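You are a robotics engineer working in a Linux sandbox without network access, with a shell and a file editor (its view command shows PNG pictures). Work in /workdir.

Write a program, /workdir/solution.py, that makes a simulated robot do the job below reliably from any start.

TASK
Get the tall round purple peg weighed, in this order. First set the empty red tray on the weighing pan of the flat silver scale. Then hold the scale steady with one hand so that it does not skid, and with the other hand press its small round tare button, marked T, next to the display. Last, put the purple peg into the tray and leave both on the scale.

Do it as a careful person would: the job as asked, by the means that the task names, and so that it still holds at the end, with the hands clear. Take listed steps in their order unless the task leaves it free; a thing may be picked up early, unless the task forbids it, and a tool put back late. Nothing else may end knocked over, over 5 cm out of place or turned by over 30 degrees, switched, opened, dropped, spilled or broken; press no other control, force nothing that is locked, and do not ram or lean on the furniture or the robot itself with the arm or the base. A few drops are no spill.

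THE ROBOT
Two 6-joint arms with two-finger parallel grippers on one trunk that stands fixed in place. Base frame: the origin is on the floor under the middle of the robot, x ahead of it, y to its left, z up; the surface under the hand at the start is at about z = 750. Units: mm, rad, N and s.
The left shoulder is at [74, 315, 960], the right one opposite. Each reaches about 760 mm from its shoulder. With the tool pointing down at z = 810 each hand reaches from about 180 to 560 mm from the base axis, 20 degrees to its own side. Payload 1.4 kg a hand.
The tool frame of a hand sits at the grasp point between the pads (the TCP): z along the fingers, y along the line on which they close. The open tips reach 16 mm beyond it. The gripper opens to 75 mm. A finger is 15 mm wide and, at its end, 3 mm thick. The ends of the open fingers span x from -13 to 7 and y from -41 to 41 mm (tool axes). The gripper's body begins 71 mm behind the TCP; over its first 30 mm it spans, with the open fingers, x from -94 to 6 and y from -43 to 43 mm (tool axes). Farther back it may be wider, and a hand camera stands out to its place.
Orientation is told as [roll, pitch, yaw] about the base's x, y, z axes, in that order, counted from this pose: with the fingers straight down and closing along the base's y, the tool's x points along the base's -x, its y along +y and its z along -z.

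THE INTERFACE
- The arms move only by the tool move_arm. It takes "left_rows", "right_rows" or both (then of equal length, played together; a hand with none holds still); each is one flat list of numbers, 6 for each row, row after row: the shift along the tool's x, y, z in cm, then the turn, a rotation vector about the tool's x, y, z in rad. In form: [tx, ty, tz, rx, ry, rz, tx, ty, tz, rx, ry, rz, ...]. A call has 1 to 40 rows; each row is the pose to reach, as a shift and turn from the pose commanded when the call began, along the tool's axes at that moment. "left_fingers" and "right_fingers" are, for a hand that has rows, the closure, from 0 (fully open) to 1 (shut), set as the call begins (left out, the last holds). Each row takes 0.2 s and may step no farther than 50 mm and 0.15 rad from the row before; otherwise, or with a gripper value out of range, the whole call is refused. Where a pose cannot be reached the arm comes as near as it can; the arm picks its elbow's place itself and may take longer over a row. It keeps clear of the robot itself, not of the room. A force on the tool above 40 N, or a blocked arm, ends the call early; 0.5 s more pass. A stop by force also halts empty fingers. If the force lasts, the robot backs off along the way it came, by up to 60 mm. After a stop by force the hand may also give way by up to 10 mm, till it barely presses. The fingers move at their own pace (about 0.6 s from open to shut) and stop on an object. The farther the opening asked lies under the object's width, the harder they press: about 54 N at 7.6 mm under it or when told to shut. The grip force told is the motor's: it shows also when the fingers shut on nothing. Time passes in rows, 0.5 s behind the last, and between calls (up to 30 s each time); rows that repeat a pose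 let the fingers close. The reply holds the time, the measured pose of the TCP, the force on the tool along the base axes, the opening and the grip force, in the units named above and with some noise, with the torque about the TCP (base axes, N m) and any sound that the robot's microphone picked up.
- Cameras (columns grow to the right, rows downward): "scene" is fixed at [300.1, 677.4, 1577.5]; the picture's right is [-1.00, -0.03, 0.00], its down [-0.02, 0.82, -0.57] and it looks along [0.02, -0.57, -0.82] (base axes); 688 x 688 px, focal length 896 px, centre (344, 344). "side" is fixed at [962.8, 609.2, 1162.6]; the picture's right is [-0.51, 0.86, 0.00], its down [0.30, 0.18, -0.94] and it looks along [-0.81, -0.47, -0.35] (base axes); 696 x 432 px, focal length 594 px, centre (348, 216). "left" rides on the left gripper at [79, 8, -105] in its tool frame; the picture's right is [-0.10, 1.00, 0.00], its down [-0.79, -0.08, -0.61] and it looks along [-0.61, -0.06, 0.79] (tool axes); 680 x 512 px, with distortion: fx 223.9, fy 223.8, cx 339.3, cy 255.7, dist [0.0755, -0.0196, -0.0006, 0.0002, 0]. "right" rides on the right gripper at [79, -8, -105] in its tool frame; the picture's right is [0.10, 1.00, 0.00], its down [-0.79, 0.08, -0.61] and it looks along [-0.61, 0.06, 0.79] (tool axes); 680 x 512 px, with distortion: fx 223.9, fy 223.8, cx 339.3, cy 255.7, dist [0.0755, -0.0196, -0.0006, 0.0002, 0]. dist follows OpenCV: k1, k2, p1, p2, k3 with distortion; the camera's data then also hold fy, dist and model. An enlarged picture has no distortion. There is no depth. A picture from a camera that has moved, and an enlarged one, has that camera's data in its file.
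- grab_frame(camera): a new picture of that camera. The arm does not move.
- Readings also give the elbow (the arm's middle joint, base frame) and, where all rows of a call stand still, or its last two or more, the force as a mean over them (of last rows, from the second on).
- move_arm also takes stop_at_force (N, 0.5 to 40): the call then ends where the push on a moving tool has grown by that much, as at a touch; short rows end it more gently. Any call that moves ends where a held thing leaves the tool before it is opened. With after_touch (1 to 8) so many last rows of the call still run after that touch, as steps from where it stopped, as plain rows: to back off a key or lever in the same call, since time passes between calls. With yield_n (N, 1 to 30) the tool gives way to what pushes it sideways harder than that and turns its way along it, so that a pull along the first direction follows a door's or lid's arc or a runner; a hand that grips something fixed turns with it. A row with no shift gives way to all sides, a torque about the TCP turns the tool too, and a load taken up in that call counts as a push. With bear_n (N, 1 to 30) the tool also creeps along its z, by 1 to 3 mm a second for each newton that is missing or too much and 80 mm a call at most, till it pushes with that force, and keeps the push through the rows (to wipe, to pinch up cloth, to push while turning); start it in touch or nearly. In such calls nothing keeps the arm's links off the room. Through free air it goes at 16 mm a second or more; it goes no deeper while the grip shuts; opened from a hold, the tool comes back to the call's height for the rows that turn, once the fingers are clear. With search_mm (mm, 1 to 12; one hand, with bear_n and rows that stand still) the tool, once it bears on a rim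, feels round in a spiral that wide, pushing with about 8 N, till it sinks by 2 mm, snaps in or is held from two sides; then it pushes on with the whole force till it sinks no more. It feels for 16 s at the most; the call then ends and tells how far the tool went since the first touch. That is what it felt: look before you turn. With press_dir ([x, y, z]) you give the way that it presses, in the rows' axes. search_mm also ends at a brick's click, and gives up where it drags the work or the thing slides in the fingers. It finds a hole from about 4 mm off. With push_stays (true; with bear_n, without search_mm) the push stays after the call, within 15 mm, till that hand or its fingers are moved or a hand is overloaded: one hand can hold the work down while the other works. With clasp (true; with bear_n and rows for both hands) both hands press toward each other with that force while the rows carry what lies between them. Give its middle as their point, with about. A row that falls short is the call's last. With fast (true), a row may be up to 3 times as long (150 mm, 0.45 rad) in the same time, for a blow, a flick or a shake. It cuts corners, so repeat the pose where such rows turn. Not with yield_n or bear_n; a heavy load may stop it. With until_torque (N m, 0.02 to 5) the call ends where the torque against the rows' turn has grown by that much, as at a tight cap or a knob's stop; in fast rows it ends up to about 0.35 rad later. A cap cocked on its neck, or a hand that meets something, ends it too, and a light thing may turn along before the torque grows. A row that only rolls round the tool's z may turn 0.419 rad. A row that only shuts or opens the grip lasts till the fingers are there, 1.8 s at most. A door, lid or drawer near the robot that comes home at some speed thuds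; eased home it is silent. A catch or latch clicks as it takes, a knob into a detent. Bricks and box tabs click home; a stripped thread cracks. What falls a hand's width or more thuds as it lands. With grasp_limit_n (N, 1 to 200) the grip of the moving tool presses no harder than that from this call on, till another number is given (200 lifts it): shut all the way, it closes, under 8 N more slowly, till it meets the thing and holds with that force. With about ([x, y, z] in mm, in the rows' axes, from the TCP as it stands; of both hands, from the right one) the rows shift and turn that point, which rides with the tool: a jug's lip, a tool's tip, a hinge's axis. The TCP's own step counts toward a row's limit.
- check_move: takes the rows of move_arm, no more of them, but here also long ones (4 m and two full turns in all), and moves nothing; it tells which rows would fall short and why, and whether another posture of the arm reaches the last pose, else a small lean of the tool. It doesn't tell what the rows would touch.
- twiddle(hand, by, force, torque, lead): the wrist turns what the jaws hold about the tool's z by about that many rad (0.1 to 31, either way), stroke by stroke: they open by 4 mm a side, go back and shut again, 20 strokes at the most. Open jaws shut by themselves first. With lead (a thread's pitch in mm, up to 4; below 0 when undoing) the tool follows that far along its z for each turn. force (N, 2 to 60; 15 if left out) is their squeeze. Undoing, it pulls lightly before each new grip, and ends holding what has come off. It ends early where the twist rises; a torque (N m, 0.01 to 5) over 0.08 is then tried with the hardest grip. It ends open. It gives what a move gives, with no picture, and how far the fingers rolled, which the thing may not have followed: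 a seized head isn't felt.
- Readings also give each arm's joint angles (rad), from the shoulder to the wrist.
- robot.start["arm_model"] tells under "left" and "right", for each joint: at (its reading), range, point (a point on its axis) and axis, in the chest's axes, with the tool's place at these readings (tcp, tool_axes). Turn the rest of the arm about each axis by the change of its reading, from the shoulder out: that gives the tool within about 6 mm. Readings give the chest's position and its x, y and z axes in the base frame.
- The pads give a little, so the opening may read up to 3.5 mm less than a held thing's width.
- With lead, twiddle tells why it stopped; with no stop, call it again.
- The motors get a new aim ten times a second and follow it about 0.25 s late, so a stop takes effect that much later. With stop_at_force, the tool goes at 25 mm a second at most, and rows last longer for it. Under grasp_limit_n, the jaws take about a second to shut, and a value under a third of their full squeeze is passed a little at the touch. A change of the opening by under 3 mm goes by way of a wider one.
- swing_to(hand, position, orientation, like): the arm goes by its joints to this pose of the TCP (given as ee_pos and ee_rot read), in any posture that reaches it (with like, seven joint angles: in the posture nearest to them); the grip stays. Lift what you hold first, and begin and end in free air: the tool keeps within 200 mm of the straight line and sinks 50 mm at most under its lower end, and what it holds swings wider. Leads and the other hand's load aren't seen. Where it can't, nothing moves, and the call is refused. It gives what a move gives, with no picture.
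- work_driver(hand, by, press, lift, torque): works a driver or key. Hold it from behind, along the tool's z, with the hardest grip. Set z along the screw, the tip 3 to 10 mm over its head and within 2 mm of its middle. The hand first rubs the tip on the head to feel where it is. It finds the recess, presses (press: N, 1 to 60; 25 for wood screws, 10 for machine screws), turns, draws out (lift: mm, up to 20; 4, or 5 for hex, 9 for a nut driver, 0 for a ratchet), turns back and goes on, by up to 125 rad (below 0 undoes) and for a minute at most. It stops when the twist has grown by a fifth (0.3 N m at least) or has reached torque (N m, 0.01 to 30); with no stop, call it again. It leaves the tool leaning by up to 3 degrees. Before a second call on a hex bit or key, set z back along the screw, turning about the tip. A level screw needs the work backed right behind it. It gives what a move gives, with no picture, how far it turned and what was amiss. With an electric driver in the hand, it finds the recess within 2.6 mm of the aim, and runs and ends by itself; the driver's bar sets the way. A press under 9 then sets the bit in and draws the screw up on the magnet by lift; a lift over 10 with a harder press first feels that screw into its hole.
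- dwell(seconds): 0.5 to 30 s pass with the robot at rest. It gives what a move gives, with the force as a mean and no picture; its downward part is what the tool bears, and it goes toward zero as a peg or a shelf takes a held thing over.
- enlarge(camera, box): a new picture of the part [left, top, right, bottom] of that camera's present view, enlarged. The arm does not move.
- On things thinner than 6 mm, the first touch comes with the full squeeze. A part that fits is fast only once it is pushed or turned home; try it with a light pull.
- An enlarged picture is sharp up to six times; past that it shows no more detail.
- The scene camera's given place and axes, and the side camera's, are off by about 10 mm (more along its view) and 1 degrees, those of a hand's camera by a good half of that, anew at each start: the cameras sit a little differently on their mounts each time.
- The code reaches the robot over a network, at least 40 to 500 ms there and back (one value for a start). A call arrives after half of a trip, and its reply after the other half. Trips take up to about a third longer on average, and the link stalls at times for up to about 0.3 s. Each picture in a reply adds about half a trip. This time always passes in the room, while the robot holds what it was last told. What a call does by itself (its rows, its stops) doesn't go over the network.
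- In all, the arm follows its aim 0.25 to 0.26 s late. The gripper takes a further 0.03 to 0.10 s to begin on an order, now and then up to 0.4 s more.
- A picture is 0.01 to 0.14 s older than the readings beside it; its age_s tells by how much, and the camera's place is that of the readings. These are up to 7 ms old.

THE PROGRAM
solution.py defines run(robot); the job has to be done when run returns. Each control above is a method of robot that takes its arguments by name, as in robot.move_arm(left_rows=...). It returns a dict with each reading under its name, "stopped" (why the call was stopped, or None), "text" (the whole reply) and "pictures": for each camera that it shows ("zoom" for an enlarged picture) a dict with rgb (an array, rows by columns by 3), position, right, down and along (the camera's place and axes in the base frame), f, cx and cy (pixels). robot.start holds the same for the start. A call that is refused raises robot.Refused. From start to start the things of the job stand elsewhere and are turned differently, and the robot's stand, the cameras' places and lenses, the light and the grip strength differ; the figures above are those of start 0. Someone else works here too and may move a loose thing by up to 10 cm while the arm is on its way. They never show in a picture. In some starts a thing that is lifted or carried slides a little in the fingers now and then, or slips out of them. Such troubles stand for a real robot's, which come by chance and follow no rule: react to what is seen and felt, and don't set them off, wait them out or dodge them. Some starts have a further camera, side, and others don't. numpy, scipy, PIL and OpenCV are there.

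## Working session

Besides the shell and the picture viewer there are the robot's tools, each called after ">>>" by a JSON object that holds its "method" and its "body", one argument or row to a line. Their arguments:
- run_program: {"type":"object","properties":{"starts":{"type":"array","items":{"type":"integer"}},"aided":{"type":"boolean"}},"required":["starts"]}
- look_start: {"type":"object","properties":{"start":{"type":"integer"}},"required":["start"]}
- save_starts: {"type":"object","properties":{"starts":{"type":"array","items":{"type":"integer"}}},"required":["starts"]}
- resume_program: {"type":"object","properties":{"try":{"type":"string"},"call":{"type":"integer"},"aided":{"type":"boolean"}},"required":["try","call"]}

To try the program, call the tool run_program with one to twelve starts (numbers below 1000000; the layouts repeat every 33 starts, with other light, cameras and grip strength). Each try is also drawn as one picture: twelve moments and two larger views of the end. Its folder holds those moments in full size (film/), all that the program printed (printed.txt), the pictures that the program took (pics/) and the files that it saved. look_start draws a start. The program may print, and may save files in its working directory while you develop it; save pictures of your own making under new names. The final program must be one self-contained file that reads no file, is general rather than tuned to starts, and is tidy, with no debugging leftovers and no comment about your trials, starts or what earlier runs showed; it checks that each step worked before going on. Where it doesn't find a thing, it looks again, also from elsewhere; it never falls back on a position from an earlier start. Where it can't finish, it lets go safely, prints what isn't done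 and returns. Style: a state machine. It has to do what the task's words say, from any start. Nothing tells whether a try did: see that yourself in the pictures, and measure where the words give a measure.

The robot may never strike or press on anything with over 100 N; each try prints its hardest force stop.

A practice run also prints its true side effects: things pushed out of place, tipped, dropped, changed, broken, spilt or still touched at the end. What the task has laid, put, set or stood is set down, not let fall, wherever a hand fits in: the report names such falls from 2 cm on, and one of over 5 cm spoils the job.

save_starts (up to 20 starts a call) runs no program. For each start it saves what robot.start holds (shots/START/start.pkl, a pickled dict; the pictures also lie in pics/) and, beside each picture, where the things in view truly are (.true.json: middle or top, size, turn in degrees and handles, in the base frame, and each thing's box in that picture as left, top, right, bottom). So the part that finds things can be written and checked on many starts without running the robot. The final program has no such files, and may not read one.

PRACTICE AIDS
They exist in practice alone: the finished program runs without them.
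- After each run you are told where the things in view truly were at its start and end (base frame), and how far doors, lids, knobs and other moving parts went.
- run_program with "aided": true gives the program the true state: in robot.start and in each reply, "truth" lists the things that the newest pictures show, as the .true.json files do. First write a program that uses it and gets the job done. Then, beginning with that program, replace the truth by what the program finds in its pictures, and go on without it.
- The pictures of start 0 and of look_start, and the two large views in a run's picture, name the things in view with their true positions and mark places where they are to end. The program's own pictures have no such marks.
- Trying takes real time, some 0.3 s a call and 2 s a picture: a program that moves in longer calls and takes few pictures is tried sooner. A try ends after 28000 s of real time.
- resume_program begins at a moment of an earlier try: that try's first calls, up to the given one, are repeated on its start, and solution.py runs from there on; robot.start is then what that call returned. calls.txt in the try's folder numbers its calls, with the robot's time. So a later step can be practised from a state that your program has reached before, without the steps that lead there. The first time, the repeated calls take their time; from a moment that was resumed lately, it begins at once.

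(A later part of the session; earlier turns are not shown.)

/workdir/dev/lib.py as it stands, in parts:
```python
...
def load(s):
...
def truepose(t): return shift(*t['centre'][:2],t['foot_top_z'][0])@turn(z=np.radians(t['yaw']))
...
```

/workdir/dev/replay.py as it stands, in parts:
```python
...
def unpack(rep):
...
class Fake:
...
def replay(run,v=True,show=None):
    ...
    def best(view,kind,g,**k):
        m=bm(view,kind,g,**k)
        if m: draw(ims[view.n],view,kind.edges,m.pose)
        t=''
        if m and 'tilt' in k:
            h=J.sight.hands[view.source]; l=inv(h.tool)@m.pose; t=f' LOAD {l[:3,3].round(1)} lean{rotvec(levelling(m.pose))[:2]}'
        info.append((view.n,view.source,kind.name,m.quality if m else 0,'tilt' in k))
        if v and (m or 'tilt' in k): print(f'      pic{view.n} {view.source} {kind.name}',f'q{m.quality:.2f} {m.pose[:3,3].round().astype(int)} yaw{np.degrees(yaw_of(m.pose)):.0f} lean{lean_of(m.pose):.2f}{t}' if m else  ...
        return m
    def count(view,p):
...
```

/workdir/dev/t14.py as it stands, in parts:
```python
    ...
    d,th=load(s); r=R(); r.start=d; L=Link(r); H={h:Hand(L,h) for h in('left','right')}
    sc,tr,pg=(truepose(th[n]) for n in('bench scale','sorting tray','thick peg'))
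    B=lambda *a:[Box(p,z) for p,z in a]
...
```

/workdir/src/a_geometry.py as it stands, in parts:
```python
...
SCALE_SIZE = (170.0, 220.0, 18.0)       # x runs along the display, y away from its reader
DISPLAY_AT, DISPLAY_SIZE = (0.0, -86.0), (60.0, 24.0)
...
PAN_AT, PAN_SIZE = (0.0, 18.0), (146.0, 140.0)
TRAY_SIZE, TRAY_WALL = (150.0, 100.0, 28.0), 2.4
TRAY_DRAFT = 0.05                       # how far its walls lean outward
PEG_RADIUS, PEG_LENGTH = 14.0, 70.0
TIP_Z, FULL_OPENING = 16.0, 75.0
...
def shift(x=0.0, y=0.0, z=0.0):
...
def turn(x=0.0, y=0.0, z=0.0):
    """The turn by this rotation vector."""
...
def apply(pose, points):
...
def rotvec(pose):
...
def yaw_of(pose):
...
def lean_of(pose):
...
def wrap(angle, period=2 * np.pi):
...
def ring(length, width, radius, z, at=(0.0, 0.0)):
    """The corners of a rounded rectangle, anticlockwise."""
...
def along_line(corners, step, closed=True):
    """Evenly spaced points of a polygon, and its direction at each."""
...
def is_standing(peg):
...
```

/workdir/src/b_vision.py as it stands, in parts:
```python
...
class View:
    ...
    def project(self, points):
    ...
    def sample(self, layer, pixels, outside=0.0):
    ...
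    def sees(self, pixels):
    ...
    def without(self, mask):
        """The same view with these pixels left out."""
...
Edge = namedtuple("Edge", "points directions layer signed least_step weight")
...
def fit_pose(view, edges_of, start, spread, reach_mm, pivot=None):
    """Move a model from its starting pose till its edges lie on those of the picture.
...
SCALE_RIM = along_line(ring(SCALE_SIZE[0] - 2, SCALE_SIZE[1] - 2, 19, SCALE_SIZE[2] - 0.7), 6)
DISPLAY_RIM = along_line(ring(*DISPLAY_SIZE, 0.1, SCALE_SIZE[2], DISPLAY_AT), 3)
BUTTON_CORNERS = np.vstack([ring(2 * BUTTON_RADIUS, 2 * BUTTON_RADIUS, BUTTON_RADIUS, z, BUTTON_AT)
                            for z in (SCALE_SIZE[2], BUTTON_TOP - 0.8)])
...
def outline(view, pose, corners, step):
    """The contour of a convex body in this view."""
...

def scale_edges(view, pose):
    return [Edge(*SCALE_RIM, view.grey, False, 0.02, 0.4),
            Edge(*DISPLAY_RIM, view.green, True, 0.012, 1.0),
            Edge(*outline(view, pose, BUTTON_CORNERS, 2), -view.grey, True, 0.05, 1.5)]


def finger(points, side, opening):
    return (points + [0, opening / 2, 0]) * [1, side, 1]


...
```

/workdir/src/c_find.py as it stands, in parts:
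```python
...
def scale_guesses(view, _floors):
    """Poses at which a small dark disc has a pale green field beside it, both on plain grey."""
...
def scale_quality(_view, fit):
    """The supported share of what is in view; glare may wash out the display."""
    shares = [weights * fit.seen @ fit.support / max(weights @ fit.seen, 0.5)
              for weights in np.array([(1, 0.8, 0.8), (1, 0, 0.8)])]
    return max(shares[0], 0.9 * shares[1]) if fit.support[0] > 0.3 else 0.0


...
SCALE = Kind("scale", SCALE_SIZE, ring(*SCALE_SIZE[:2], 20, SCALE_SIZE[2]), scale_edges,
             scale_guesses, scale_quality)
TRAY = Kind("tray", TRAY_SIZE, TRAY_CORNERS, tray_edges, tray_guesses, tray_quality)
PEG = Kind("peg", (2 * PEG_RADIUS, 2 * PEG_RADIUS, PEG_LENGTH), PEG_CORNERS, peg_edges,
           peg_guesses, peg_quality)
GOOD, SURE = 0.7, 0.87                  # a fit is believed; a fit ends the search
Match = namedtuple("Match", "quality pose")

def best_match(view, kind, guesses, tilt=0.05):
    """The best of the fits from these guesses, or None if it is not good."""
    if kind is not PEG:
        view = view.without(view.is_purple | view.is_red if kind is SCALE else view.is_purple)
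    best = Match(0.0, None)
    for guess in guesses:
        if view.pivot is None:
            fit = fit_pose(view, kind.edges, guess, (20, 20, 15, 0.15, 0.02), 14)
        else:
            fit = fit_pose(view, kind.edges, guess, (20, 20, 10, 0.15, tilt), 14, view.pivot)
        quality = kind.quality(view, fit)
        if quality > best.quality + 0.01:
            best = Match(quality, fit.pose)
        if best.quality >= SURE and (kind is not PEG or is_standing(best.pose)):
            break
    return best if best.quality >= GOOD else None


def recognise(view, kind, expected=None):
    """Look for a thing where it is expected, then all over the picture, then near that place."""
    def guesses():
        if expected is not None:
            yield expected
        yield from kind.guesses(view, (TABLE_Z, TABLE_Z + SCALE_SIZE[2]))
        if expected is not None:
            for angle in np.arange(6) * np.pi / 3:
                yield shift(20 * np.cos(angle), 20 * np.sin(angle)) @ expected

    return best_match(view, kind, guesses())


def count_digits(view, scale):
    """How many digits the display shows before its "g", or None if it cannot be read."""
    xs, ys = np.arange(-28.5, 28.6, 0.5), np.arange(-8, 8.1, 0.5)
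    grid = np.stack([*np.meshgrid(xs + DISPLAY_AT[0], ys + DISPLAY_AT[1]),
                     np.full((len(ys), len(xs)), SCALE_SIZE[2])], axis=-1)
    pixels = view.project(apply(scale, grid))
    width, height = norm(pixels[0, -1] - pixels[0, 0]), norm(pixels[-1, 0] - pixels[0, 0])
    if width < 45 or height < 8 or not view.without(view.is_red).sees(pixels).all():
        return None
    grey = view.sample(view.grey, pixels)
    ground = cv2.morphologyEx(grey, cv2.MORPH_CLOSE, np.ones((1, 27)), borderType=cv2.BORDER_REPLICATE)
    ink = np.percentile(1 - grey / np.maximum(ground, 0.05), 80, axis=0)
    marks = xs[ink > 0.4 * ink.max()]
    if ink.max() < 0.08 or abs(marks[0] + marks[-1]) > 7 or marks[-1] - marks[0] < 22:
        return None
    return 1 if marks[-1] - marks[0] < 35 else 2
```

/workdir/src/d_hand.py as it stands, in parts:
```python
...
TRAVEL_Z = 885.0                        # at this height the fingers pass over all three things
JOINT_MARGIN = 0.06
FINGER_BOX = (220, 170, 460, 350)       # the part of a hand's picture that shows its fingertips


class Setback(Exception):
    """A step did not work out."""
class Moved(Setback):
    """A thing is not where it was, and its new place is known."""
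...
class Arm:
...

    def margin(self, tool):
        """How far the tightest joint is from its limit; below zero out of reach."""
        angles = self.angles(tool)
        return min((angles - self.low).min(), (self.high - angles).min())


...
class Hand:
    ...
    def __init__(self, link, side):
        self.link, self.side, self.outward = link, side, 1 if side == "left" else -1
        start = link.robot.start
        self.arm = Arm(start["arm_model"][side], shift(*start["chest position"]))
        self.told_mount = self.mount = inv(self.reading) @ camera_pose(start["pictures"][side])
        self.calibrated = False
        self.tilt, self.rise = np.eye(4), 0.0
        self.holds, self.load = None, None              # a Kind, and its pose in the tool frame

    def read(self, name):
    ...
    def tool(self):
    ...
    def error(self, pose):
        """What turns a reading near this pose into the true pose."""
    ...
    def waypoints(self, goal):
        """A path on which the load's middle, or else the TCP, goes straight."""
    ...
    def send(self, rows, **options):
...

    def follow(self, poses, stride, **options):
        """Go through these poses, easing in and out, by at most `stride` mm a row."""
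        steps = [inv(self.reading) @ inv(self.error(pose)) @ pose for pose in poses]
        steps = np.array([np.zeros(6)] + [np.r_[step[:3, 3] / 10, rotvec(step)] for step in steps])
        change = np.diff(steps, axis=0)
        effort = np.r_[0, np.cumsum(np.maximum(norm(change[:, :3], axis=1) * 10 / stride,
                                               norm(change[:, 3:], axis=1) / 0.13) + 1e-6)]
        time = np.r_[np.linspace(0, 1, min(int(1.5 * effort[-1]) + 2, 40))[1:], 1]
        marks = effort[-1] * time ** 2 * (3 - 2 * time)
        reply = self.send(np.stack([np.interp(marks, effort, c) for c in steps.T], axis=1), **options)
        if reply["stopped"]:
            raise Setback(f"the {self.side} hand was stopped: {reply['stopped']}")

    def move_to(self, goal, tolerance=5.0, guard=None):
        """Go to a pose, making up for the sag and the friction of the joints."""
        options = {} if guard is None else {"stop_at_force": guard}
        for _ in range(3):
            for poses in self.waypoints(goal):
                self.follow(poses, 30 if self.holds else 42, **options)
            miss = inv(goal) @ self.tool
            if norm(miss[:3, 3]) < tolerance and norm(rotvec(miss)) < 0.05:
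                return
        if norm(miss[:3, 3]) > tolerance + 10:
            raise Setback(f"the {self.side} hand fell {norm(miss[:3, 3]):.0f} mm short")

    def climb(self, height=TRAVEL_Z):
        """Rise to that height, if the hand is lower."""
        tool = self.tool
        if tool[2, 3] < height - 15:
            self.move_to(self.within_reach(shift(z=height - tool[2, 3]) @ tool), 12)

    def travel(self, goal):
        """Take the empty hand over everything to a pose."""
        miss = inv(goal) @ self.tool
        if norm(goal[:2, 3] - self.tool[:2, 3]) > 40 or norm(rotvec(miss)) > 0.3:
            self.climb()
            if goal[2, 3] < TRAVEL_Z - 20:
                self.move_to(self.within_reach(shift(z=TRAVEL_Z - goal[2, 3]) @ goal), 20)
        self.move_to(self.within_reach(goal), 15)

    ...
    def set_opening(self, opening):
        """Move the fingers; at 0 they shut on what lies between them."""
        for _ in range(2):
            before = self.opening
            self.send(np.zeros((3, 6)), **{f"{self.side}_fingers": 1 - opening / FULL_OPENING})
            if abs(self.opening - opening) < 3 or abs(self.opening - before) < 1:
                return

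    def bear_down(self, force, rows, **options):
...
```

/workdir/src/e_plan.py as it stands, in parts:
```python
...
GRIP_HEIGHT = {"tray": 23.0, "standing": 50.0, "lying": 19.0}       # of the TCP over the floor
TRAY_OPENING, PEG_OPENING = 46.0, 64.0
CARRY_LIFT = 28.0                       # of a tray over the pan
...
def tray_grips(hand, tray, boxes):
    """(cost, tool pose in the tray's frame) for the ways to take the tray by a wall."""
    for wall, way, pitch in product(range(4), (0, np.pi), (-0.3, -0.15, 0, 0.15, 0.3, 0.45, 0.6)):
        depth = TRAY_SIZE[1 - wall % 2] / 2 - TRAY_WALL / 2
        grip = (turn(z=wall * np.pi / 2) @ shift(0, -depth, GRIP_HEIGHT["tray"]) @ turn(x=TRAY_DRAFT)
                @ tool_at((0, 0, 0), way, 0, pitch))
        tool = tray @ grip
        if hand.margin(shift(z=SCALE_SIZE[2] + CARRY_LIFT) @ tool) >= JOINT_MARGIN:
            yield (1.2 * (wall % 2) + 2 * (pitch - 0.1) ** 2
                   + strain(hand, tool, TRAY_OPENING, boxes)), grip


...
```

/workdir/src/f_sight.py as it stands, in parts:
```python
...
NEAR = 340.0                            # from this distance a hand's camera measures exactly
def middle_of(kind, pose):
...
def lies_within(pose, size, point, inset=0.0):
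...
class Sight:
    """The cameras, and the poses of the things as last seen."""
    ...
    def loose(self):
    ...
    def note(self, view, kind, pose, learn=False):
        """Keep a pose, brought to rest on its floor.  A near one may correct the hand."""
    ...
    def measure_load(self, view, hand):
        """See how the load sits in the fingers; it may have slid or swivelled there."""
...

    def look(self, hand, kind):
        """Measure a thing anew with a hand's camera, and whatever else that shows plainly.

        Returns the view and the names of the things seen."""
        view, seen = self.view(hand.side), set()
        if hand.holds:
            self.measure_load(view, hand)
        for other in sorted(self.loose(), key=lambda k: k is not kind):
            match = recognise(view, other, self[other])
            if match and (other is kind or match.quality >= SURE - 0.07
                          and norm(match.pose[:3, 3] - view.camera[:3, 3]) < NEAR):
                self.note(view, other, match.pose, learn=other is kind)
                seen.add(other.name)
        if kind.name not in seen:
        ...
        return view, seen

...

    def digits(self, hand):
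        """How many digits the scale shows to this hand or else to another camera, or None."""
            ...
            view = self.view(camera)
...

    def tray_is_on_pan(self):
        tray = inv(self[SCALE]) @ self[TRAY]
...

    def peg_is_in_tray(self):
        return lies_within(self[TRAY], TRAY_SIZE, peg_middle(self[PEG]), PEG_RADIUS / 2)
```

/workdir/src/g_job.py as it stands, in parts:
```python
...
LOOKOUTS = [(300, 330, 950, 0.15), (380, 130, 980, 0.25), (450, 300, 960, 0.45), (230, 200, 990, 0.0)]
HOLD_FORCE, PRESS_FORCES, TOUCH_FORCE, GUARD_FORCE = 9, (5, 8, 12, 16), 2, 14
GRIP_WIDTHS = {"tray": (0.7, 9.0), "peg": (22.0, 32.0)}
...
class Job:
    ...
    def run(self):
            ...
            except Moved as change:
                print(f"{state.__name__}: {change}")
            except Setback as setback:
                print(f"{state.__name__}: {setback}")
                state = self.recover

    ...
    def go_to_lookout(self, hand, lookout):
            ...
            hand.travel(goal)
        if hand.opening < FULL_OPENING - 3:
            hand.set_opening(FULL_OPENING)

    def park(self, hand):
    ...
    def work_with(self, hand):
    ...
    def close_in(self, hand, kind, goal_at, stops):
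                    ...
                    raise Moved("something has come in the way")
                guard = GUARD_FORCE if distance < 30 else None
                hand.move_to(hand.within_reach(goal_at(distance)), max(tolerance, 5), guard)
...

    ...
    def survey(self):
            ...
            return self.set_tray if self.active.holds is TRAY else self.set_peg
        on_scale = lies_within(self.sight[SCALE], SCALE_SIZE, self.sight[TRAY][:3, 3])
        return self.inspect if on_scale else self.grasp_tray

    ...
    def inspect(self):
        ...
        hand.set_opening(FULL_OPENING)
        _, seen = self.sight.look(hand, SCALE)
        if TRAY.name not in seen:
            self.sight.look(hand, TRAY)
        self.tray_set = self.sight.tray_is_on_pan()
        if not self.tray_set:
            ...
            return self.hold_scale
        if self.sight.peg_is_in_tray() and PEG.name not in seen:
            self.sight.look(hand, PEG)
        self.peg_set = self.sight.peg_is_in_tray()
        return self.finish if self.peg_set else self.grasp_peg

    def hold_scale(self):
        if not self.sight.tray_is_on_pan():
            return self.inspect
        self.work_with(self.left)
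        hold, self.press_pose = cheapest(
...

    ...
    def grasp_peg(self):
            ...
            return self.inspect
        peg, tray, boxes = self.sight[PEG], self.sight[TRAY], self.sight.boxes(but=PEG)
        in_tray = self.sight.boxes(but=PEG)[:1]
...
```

View /workdir/dev/m.png

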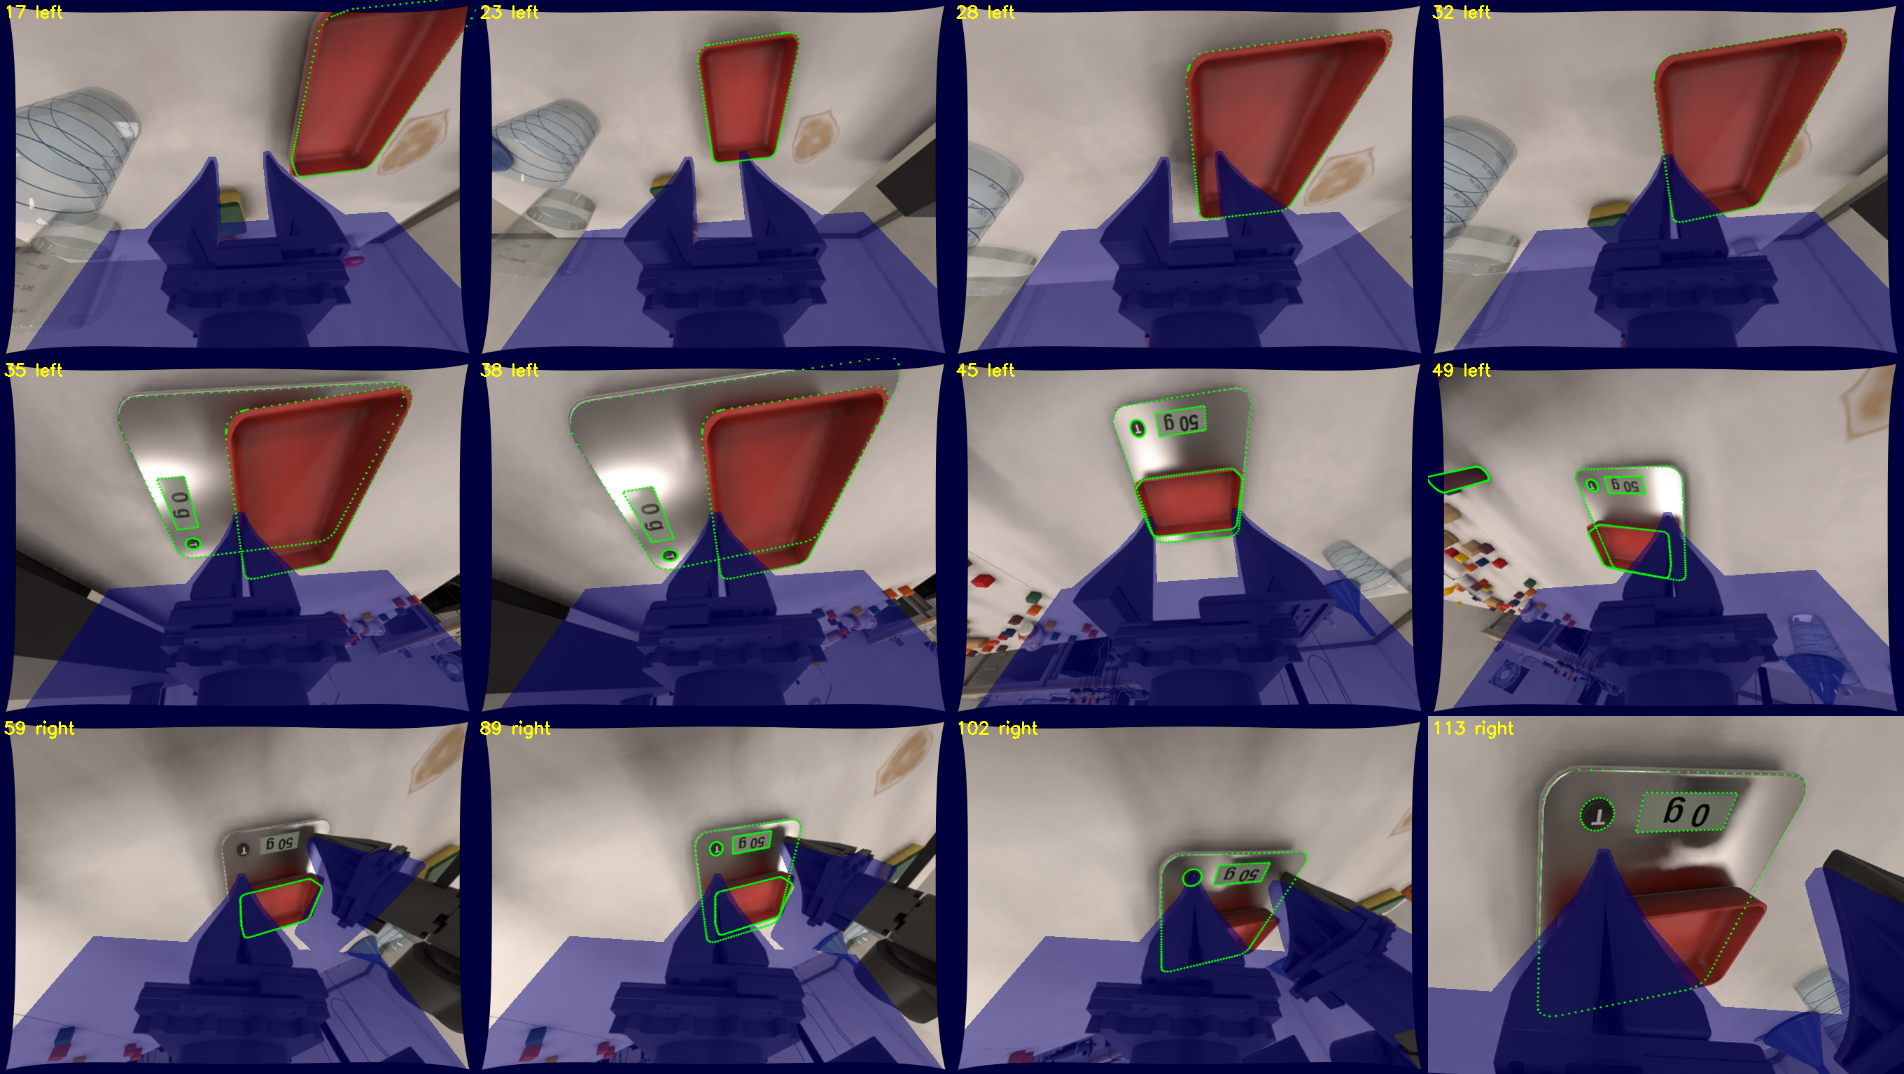

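```bash
cd /workdir/dev; cat > t17.py <<'EOF'
from replay import *
V={}; P={}
vw=Sight.view
def view(self,c,box=None):
    x=vw(self,c,box); V[self.link.robot.i]=x; P[self.link.robot.i]=dict(self.poses); return x
Sight.view=view
replay('007',False)
v=V[59]; print([ (g[:3,3].round(),round(np.degrees(yaw_of(g)))) for g in scale_guesses(v,0)], P[59]['scale'][:3,3])
for g in scale_guesses(v,0)[:2]:
    vv=v.without(v.is_red|v.is_purple); f=fit_pose(vv,scale_edges,g,(20,20,10,.15,.05),14,v.pivot); print(f.pose[:3,3],np.round(f.support,2),np.round(f.seen,2))
    f=fit_pose(vv,scale_edges,g,(20,20,10,.15,.1),22,v.pivot); print(f.pose[:3,3],np.round(f.support,2),np.round(f.seen,2),lean_of(f.pose))
v=V[113]; m=recognise(v,SCALE,P[113]['scale']); scale=m.pose
xs, ys = np.arange(-28.5, 28.6, 0.5), np.arange(-8, 8.1, 0.5)
grid = np.stack([*np.meshgrid(xs + DISPLAY_AT[0], ys + DISPLAY_AT[1]), np.full((len(ys), len(xs)), SCALE_SIZE[2])], axis=-1)
pixels = v.project(apply(scale, grid)); grey = v.sample(v.grey, pixels)
ground = cv2.morphologyEx(grey, cv2.MORPH_CLOSE, np.ones((1, 27)), borderType=cv2.BORDER_REPLICATE)
ink = np.percentile(1 - grey / np.maximum(ground, 0.05), 80, axis=0); print((ink*100).round().astype(int), v.without(v.is_red).sees(pixels).mean())
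# beaker
from scipy.spatial.distance import cdist
d0,t0=load(0)
names=[n for n in t0 if 'cube' not in n and 'block' not in n]; print(names)
for s in range(33):
    d,th=load(s); ref=[n for n in('small spray bottle','kitchen timer','sponge','measuring beaker') if n in th and n in t0]
    if not ref: print(s,'-',end='; '); continue
    A=truepose(th[ref[0]])@inv(truepose(t0[ref[0]])); b=apply(A,[660,350,750])
    tr=apply(truepose(th['sorting tray']),along_line(ring(150,100,5,0),5)[0])
    print(s,b[:2].round(),round(norm(tr[:,:2]-b[:2],axis=1).min()), th['measuring beaker']['centre'] if 'measuring beaker' in th else '',end='; ')
print([t['size'] for s in range(33) for n,t in load(s)[1].items() if 'beaker' in n or 'jug' in n][:3])
EOF
python3 t17.py
```

```text
grasp_tray: the tray is somewhere else
press_tare: the right hand does not see the scale
press_tare: the scale is somewhere else
set_peg: the right hand was stopped: stopped in row 2 (right hand): the force on the tool changed by as much as was asked; the commanded pose now lies on the row's line, as far along as the tool got
Done: the peg stands in the tray on the tared scale.
[(array([406.,  83., 750.]), -95), (array([236., 119., 750.]), 80), (array([658., 495., 750.]), 60), (array([621., 516., 750.]), 170)] [406.43  64.88 750.  ]
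[407.24  82.48 761.39] [0.28 0.93 1.  ] [0.41 1.   1.  ]
[407.89  82.8  768.01] [0.55 1.   1.  ] [0.38 1.   1.  ] 0.17028841479124987
[234.67  99.72 752.88] [0.12 0.84 0.5 ] [0.47 1.   0.4 ]
[235.82  99.93 749.07] [0.12 0.86 0.5 ] [0.48 1.   0.4 ] 0.08126749173512089
[ 1  1  1  1  1  1  1  1  1  1  1  1  1  1  1  1  1  1  2  1  1  1  1  2  1  1 10 34 67 89 95 94 88 81 65 50 30 24 28 37 48 70 83 91 94 94 82 51 17  1  0  1  1  1  1  1  1  1  1  1  1  1  3 23 58 86
 94 94 93 90 81 73 64 58 54 50 40 49 60 80 92 95 95 90 69 31  4  0  1  1  1  1  0  0  1  1  1  1  1  1  1  1  1  1  1  1  1  1  2  2  2  2  3  4  5] 0.9997364953886693
['sorting tray', 'bench scale pan', 'bench scale', 'bench scale tare button', 'thick peg', 'dial', 'kitchen timer', 'small spray bottle', 'sponge']
0 [660. 350.] 129 ; 1 [710. 400.] 253 ; 2 -; Traceback (most recent call last):
  File "/workdir/dev/t17.py", line 25, in <module>
    A=truepose(th[ref[0]])@inv(truepose(t0[ref[0]])); b=apply(A,[660,350,750])
      ~~~~~~~~^^^^^^^^^^^^
  File "/workdir/dev/lib.py", line 14, in truepose
    def truepose(t): return shift(*t['centre'][:2],t['foot_top_z'][0])@turn(z=np.radians(t['yaw']))
                                                   ~^^^^^^^^^^^^^^
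KeyError: 'foot_top_z'
```

```bash
cd /workdir/dev; cat > t18.py <<'EOF'
from replay import *
log=pickle.load(open('/workdir/runs/007_start0/log.pkl','rb'))
def im(i): return list(unpack(log[i][2])['pictures'].values())[0]['rgb'][...,::-1]
a=cv2.resize(im(59)[130:310,290:530],None,fx=4,fy=4,interpolation=cv2.INTER_CUBIC)
b=cv2.resize(im(102)[160:340,280:520],None,fx=4,fy=4,interpolation=cv2.INTER_CUBIC)
c=cv2.resize(im(115),(960,720)); d=cv2.resize(im(168),(960,720))
cv2.imwrite('m.png',np.vstack([np.hstack([a,b]),np.hstack([c,d])]))
d0,t0=load(0)
for s in range(33):
    d,th=load(s); ref=[n for n in('small spray bottle','kitchen timer','sponge') if n in th and 'foot_top_z' in th[n]]
    if not ref: print(s,'-',end='; '); continue
    A=truepose(th[ref[0]])@inv(truepose(t0[ref[0]])); b=apply(A,[660,350,750])
    tr=apply(truepose(th['sorting tray']),along_line(ring(150,100,5,0),5)[0])
    print(s,b[:2].round(),round(norm(tr[:,:2]-b[:2],axis=1).min()), th['measuring beaker']['centre'] if 'measuring beaker' in th else '',end='; ')
print([(n,t.get('size')) for s in range(33) for n,t in load(s)[1].items() if 'beaker' in n or 'jug' in n][:3])
EOF
python3 t18.py
```

```text
0 [660. 350.] 129 ; 1 [710. 400.] 253 ; 2 -; 3 -; 4 [710. 400.] 91 ; 5 -; 6 -; 7 -; 8 -; 9 -; 10 [760. 350.] 94 ; 11 [760. 350.] 182 ; 12 [710. 400.] 244 ; 13 [760. 400.] 123 ; 14 -; 15 [860. 400.] 313 ; 16 -; 17 [710. 400.] 222 ; 18 [710. 350.] 160 ; 19 [710. 400.] 218 ; 20 -; 21 -; 22 [710. 400.] 237 ; 23 -; 24 [760. 300.] 164 ; 25 -; 26 [760. 300.] 169 ; 27 -; 28 [760. 300.] 178 ; 29 [760. 300.] 172 ; 30 [760. 300.] 314 ; 31 [710. 300.] 90 ; 32 [710. 400.] 259 [710.0, 400.0, 800.0]; [('measuring beaker', [74.0, 72.0, 100.0]), ('measuring beaker', [74.0, 72.0, 100.0])]
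```

View /workdir/dev/m.png

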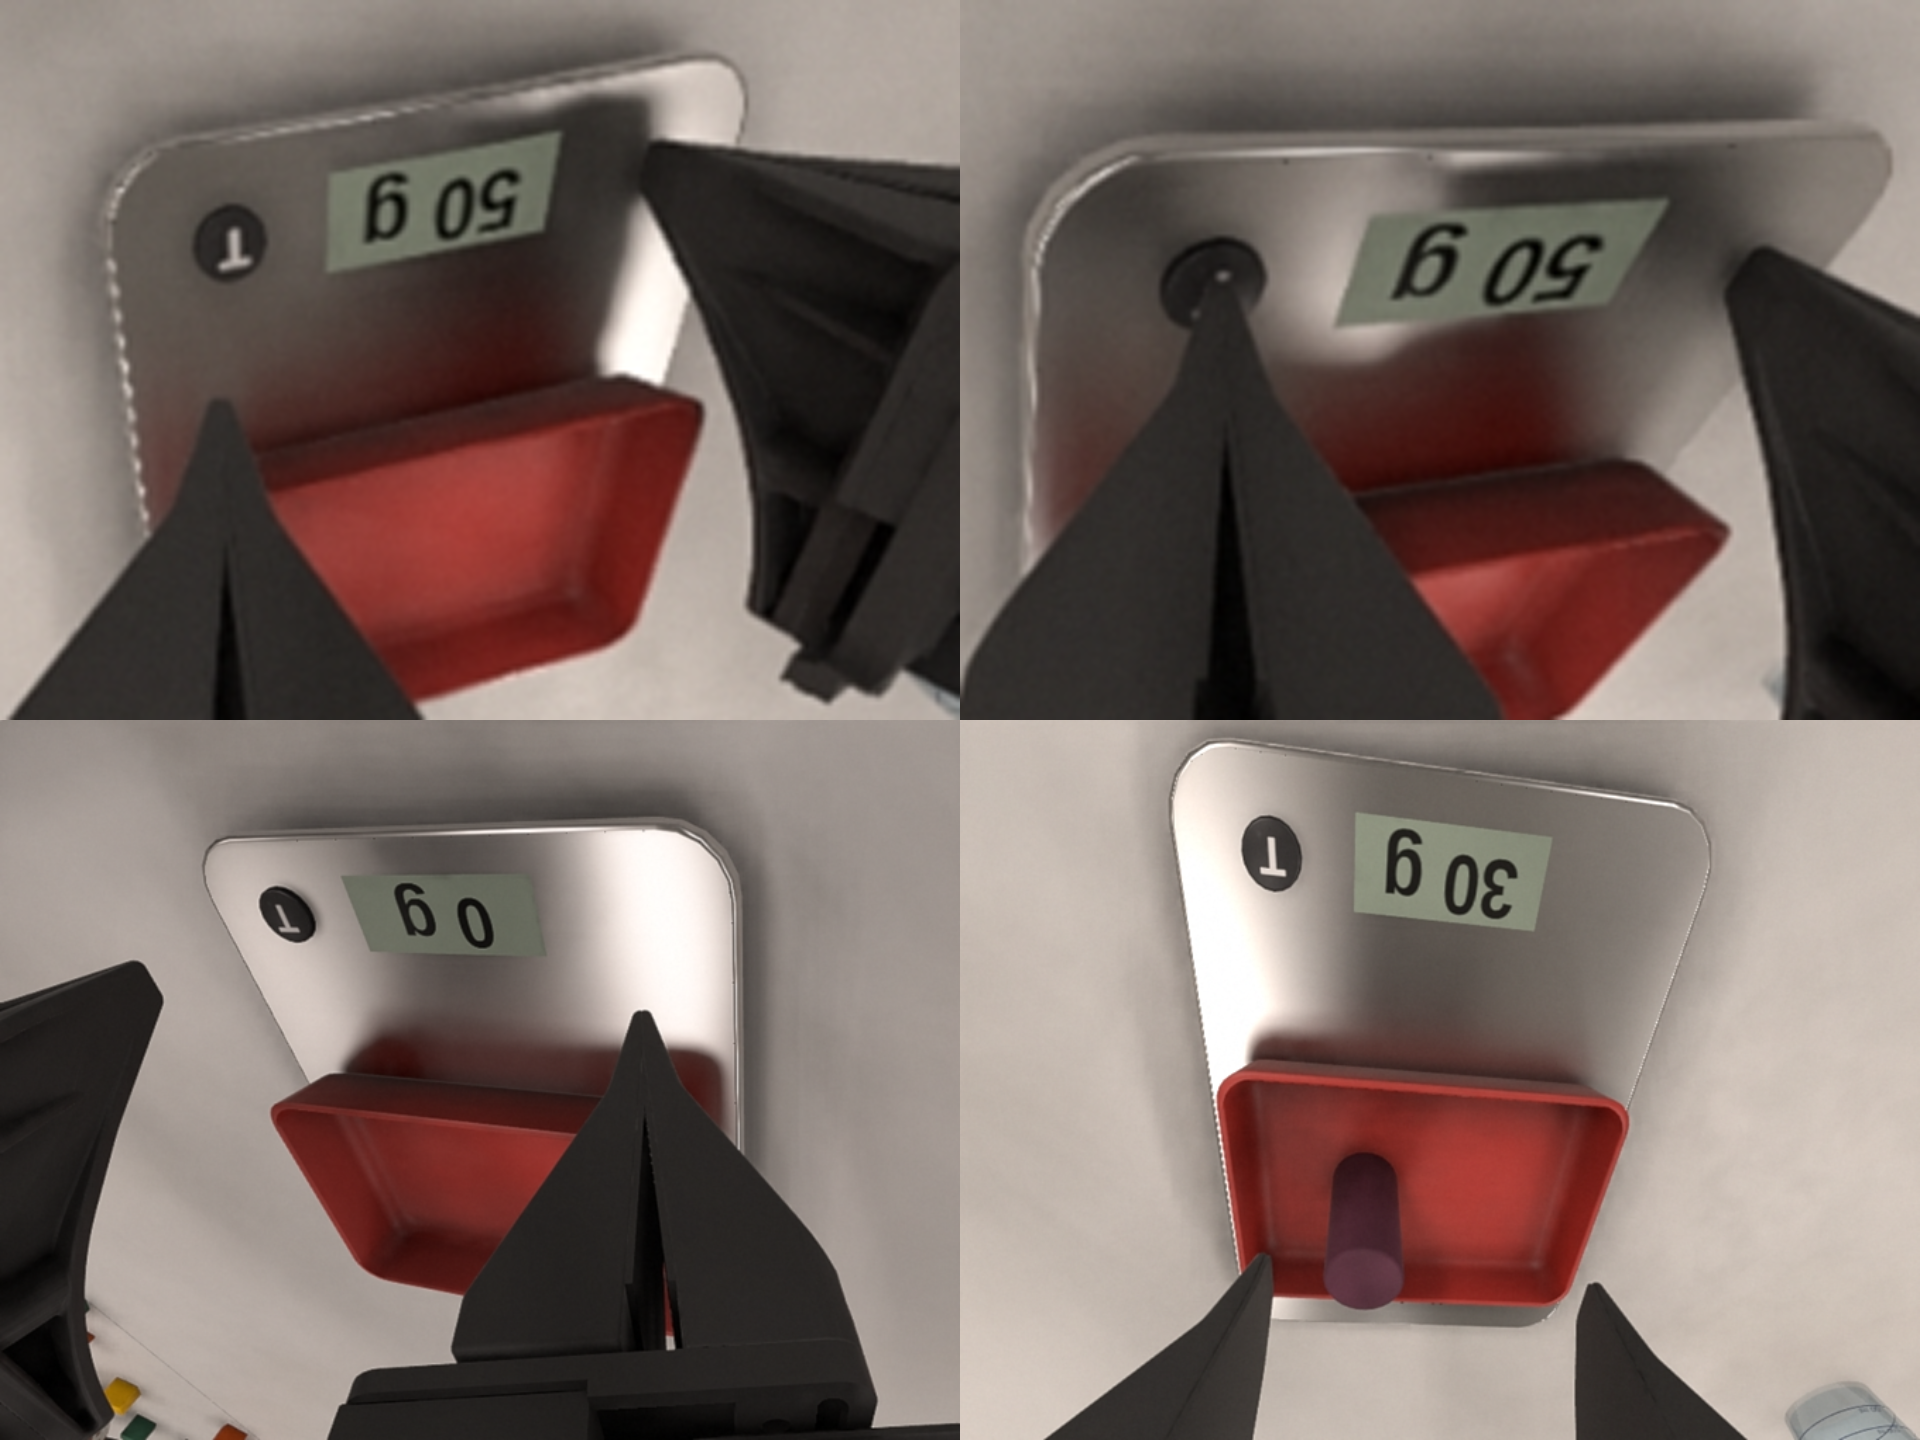

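```bash
cd /workdir/src; python3 - <<'EOF'
def sub(p,a,b):
    s=open(p).read(); assert s.count(a)==1,(p,a,s.count(a)); open(p,'w').write(s.replace(a,b))
def between(p,a,b,new):
    s=open(p).read(); i=s.index(a); j=s.index(b,i) if b else len(s); open(p,'w').write(s[:i]+new+s[j:])
sub('a_geometry.py','TRAY_DRAFT = 0.05 ','TRAY_DRAFT = 0.12 ')
between('b_vision.py','def scale_edges','def finger(','''def panel_edges(view, pose):
    return [Edge(*DISPLAY_RIM, view.green, True, 0.012, 1.0),
            Edge(*outline(view, pose, BUTTON_CORNERS, 2), -view.grey, True, 0.05, 1.5)]


def scale_edges(view, pose):
    return [Edge(*SCALE_RIM, view.grey, False, 0.02, 0.4)] + panel_edges(view, pose)


''')
between('c_find.py','def best_match','def recognise','''def fit_thing(view, kind, guess, spread):
    """Shadows run beside the scale's rim, so its display and button lead where they show."""
    reach = 14
    if kind is SCALE:
        panel = fit_pose(view, panel_edges, guess, spread, reach, view.pivot)
        if min(panel.support) > 0.6:
            guess, reach = panel.pose, 4
    return fit_pose(view, kind.edges, guess, spread, reach, view.pivot)


def best_match(view, kind, guesses, height=10, tilt=0.05):
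    """The best of the fits from these guesses, or None if it is not good."""
    if kind is not PEG:
        view = view.without(view.is_purple | view.is_red if kind is SCALE else view.is_purple)
    spread = (20, 20, 15, 0.15, 0.02) if view.pivot is None else (20, 20, height, 0.15, tilt)
    best = Match(0.0, None)
    for guess in guesses:
        fit = fit_thing(view, kind, guess, spread)
        quality = kind.quality(view, fit)
        if quality > best.quality + 0.01:
            best = Match(quality, fit.pose)
        if best.quality >= SURE and (kind is not PEG or is_standing(best.pose)):
            break
    return best if best.quality >= GOOD else None


''')
sub('c_find.py','def recognise(view, kind, expected=None):','def recognise(view, kind, expected=None, **spread):')
sub('c_find.py','return best_match(view, kind, guesses())','return best_match(view, kind, guesses(), **spread)')
sub('c_find.py','not view.without(view.is_red).sees(pixels).all():','view.sees(pixels).mean() < 0.98:')
sub('c_find.py','if fit.support[0] > 0.3 else 0.0','if fit.support[0] > 0.25 else 0.0')

# backlash
sub('d_hand.py','''JOINT_MARGIN = 0.06
''','''JOINT_MARGIN = 0.06
JOINT_LAG = np.array([5, 11, 7, 6, 5, 5]) / 1000        # how far friction holds each joint back
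''')
sub('d_hand.py','''    def margin(self, tool):
        """How far''','''    def nudge(self, tool, change):
        """The small motion of the tool, in its own axes, for a change of the joint angles."""
        def motion(x):
            return shift(*x[:3]) @ turn(*x[3:] / 300)

        slopes = np.stack([self.angles(tool @ motion(x)) - self.angles(tool) for x in np.eye(6)], axis=1)
        return motion(np.linalg.solve(slopes.T @ slopes + 1e-8 * np.eye(6), slopes.T @ change))

    def margin(self, tool):
        """How far''')
sub('d_hand.py','''        self.tilt, self.rise = np.eye(4), 0.0
''','''        self.tilt, self.rise = np.eye(4), 0.0
        self.lag = np.zeros(6)                          # of the joints behind their command
''')
between('d_hand.py','    def follow(self','    def climb(self','''    def follow(self, poses, stride, **options):
        """Go through these poses, easing in and out, by at most `stride` mm a row.

        A joint that turns back is led by its friction's lag.  Tells whether a force stopped it."""
        start, lag, steps = self.reading, self.lag, [np.zeros(6)]
        angles = self.arm.angles(start)
        for pose in poses:
            pose = inv(self.error(pose)) @ pose
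            before, angles = angles, self.arm.angles(pose)
            gain = 5 * len(poses)
            lag = np.clip(lag + gain * (angles - before), -JOINT_LAG, JOINT_LAG)
            step = inv(start) @ pose @ self.arm.nudge(pose, lag - self.lag)
            steps.append(np.r_[step[:3, 3] / 10, rotvec(step)])
        change = np.diff(steps, axis=0)
        effort = np.r_[0, np.cumsum(np.maximum(norm(change[:, :3], axis=1) * 10 / stride,
                                               norm(change[:, 3:], axis=1) / 0.13) + 1e-6)]
        time = np.r_[np.linspace(0, 1, min(int(1.5 * effort[-1]) + 2, 40))[1:], 1]
        marks = effort[-1] * time ** 2 * (3 - 2 * time)
        rows = np.stack([np.interp(marks, effort, column) for column in np.transpose(steps)], axis=1)
        self.lag = lag
        return self.send(rows, **options)["stopped"]

    def move_to(self, goal, tolerance=5.0, guard=None):
        """Go to a pose.  With a guard force the move is slow, and ends where it meets that force."""
        options = {} if guard is None else {"stop_at_force": guard}
        for attempt in range(3):
            miss = inv(goal) @ self.tool
            if norm(miss[:3, 3]) < (tolerance if attempt else 1) and norm(rotvec(miss)) < 0.05:
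                return
            for poses in self.waypoints(goal):
                stopped = self.follow(poses, 30 if self.holds else 42, **options)
                if stopped and guard:
                    return
                if stopped:
                    raise Setback(f"the {self.side} hand was stopped: {stopped}")
        if norm(goal[:3, 3] - self.tool[:3, 3]) > tolerance + 10:
            raise Setback(f"the {self.side} hand falls short of its aim")

''')
sub('d_hand.py','''        for _ in range(2):
            before = self.opening
            self.send(np.zeros((3, 6)), **{f"{self.side}_fingers": 1 - opening / FULL_OPENING})
            if abs(self.opening - opening) < 3 or abs(self.opening - before) < 1:
                return
''','''        for _ in range(2):
            if abs(self.opening - opening) > (3 if opening else 0.5):
                self.send(np.zeros((3, 6)), **{f"{self.side}_fingers": 1 - opening / FULL_OPENING})
''')
sub('e_plan.py','depth = TRAY_SIZE[1 - wall % 2] / 2 - TRAY_WALL / 2','depth = TRAY_SIZE[1 - wall % 2] / 2 - TRAY_WALL')
sub('e_plan.py','''            yield (1.2 * (wall % 2) + 2 * (pitch - 0.1) ** 2
''','''            beyond = max(norm(tool[:2, 3]) - norm(tray[:2, 3]), 0)      # other things stand there
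            yield (1.5 * (wall % 2) + beyond / 40 + 2 * (pitch - 0.1) ** 2
''')
sub('e_plan.py','TRAY_OPENING, PEG_OPENING = 46.0, 64.0','TRAY_OPENING, PEG_OPENING = 42.0, 64.0')

between('f_sight.py','    def look(self','    def digits(self','''    def measure(self, view, kind, levelled=False):
        """Update a pose from a hand's view.  Unless that is levelled already, the thing does it."""
        spread = {"height": 2, "tilt": 0.01} if levelled else {}
        match = recognise(view, kind, self[kind], **spread)
        if match:
            before = self[kind]
            riders = [k for k in self.loose() if kind is SCALE and self.is_on_scale(k)]
            self.note(view, kind, match.pose, learn=not levelled)
            for rider in riders:
                self[rider] = self[kind] @ inv(before) @ self[rider]
        return match is not None

    def look(self, hand, kinds):
        """Measure these things anew with a hand's camera, and the peg if it shows close by."""
        view = self.view(hand.side)
        if hand.holds:
            self.measure_load(view, hand)
        levelled = kinds[0] is TRAY and self.is_on_scale(TRAY) and self.measure(view, SCALE)
        for kind in kinds:
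            if not self.measure(view, kind, levelled):
                raise Setback(f"the {hand.side} hand does not see the {kind.name}")
            levelled = True
        if all(kind is not PEG for kind in (*kinds, hand.holds)):
            match = recognise(view, PEG, self[PEG])
            if match and match.quality >= SURE and norm(match.pose[:3, 3] - view.camera[:3, 3]) < NEAR:
                self.note(view, PEG, match.pose)

    def track(self, hand, kind):
        before = self[kind]
        self.look(hand, [kind])
        axis = 2 if kind is PEG else 0
        if (norm(middle_of(kind, self[kind]) - middle_of(kind, before)) > 40
                or before[:3, axis] @ self[kind][:3, axis] < np.cos(0.25)):
            raise Moved(f"the {kind.name} is somewhere else")

''')
between('f_sight.py','    def tray_is_on_pan','    def peg_is_in_tray','''    def is_on_scale(self, kind):
        return kind is not SCALE and lies_within(self[SCALE], SCALE_SIZE, middle_of(kind, self[kind]), 10)

    def tray_is_on_pan(self):
        tray = inv(self[SCALE]) @ self[TRAY]
        return norm(tray[:2, 3] - PAN_AT) < 18 and abs(wrap(yaw_of(tray), np.pi)) < 0.25

''')
sub('g_job.py','TOUCH_FORCE, GUARD_FORCE = 9, (5, 8, 12, 16), 2, 14','TOUCH_FORCE, GUARD_FORCE = 9, (5, 8, 12, 16), 2, 18')
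sub('g_job.py','guard = GUARD_FORCE if distance < 30 else None','guard = GUARD_FORCE if distance < 20 else None')
sub('g_job.py','''                print(f"{state.__name__}: {change}")
''','''                print(f"{state.__name__}: {change}")
                state = self.recover if state in (self.hold_scale, self.press_tare) else state
''')
sub('g_job.py','''        on_scale = lies_within(self.sight[SCALE], SCALE_SIZE, self.sight[TRAY][:3, 3])
        return self.inspect if on_scale else self.grasp_tray''','''        return self.inspect if self.sight.is_on_scale(TRAY) else self.grasp_tray''')
sub('g_job.py','''        _, seen = self.sight.look(hand, SCALE)
        if TRAY.name not in seen:
            self.sight.look(hand, TRAY)
''','''        self.sight.look(hand, [SCALE, TRAY, PEG] if self.sight.is_on_scale(PEG) else [SCALE, TRAY])
''')
sub('g_job.py','''        if self.sight.peg_is_in_tray() and PEG.name not in seen:
            self.sight.look(hand, PEG)
''','')
sub('g_job.py','''        if not self.sight.tray_is_on_pan():
            return self.inspect
        self.work_with(self.left)''','''        self.work_with(self.left)''')
sub('g_job.py','''        if not self.sight.tray_is_on_pan():
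            return self.inspect
        peg, tray''','''        peg, tray''')
sub('g_job.py','''        if hand.opening < FULL_OPENING - 3:
            hand.set_opening(FULL_OPENING)
''','''        hand.set_opening(FULL_OPENING)
''')
sub('../dev/replay.py',"if m and 'tilt' in k:","k2=k.get('tilt')==0.1\n        if m and k2:")
sub('../dev/replay.py',"(m or 'tilt' in k)","(m or k2)")
EOF
../dev/build.sh
```

```text
1402 /workdir/solution.py
```

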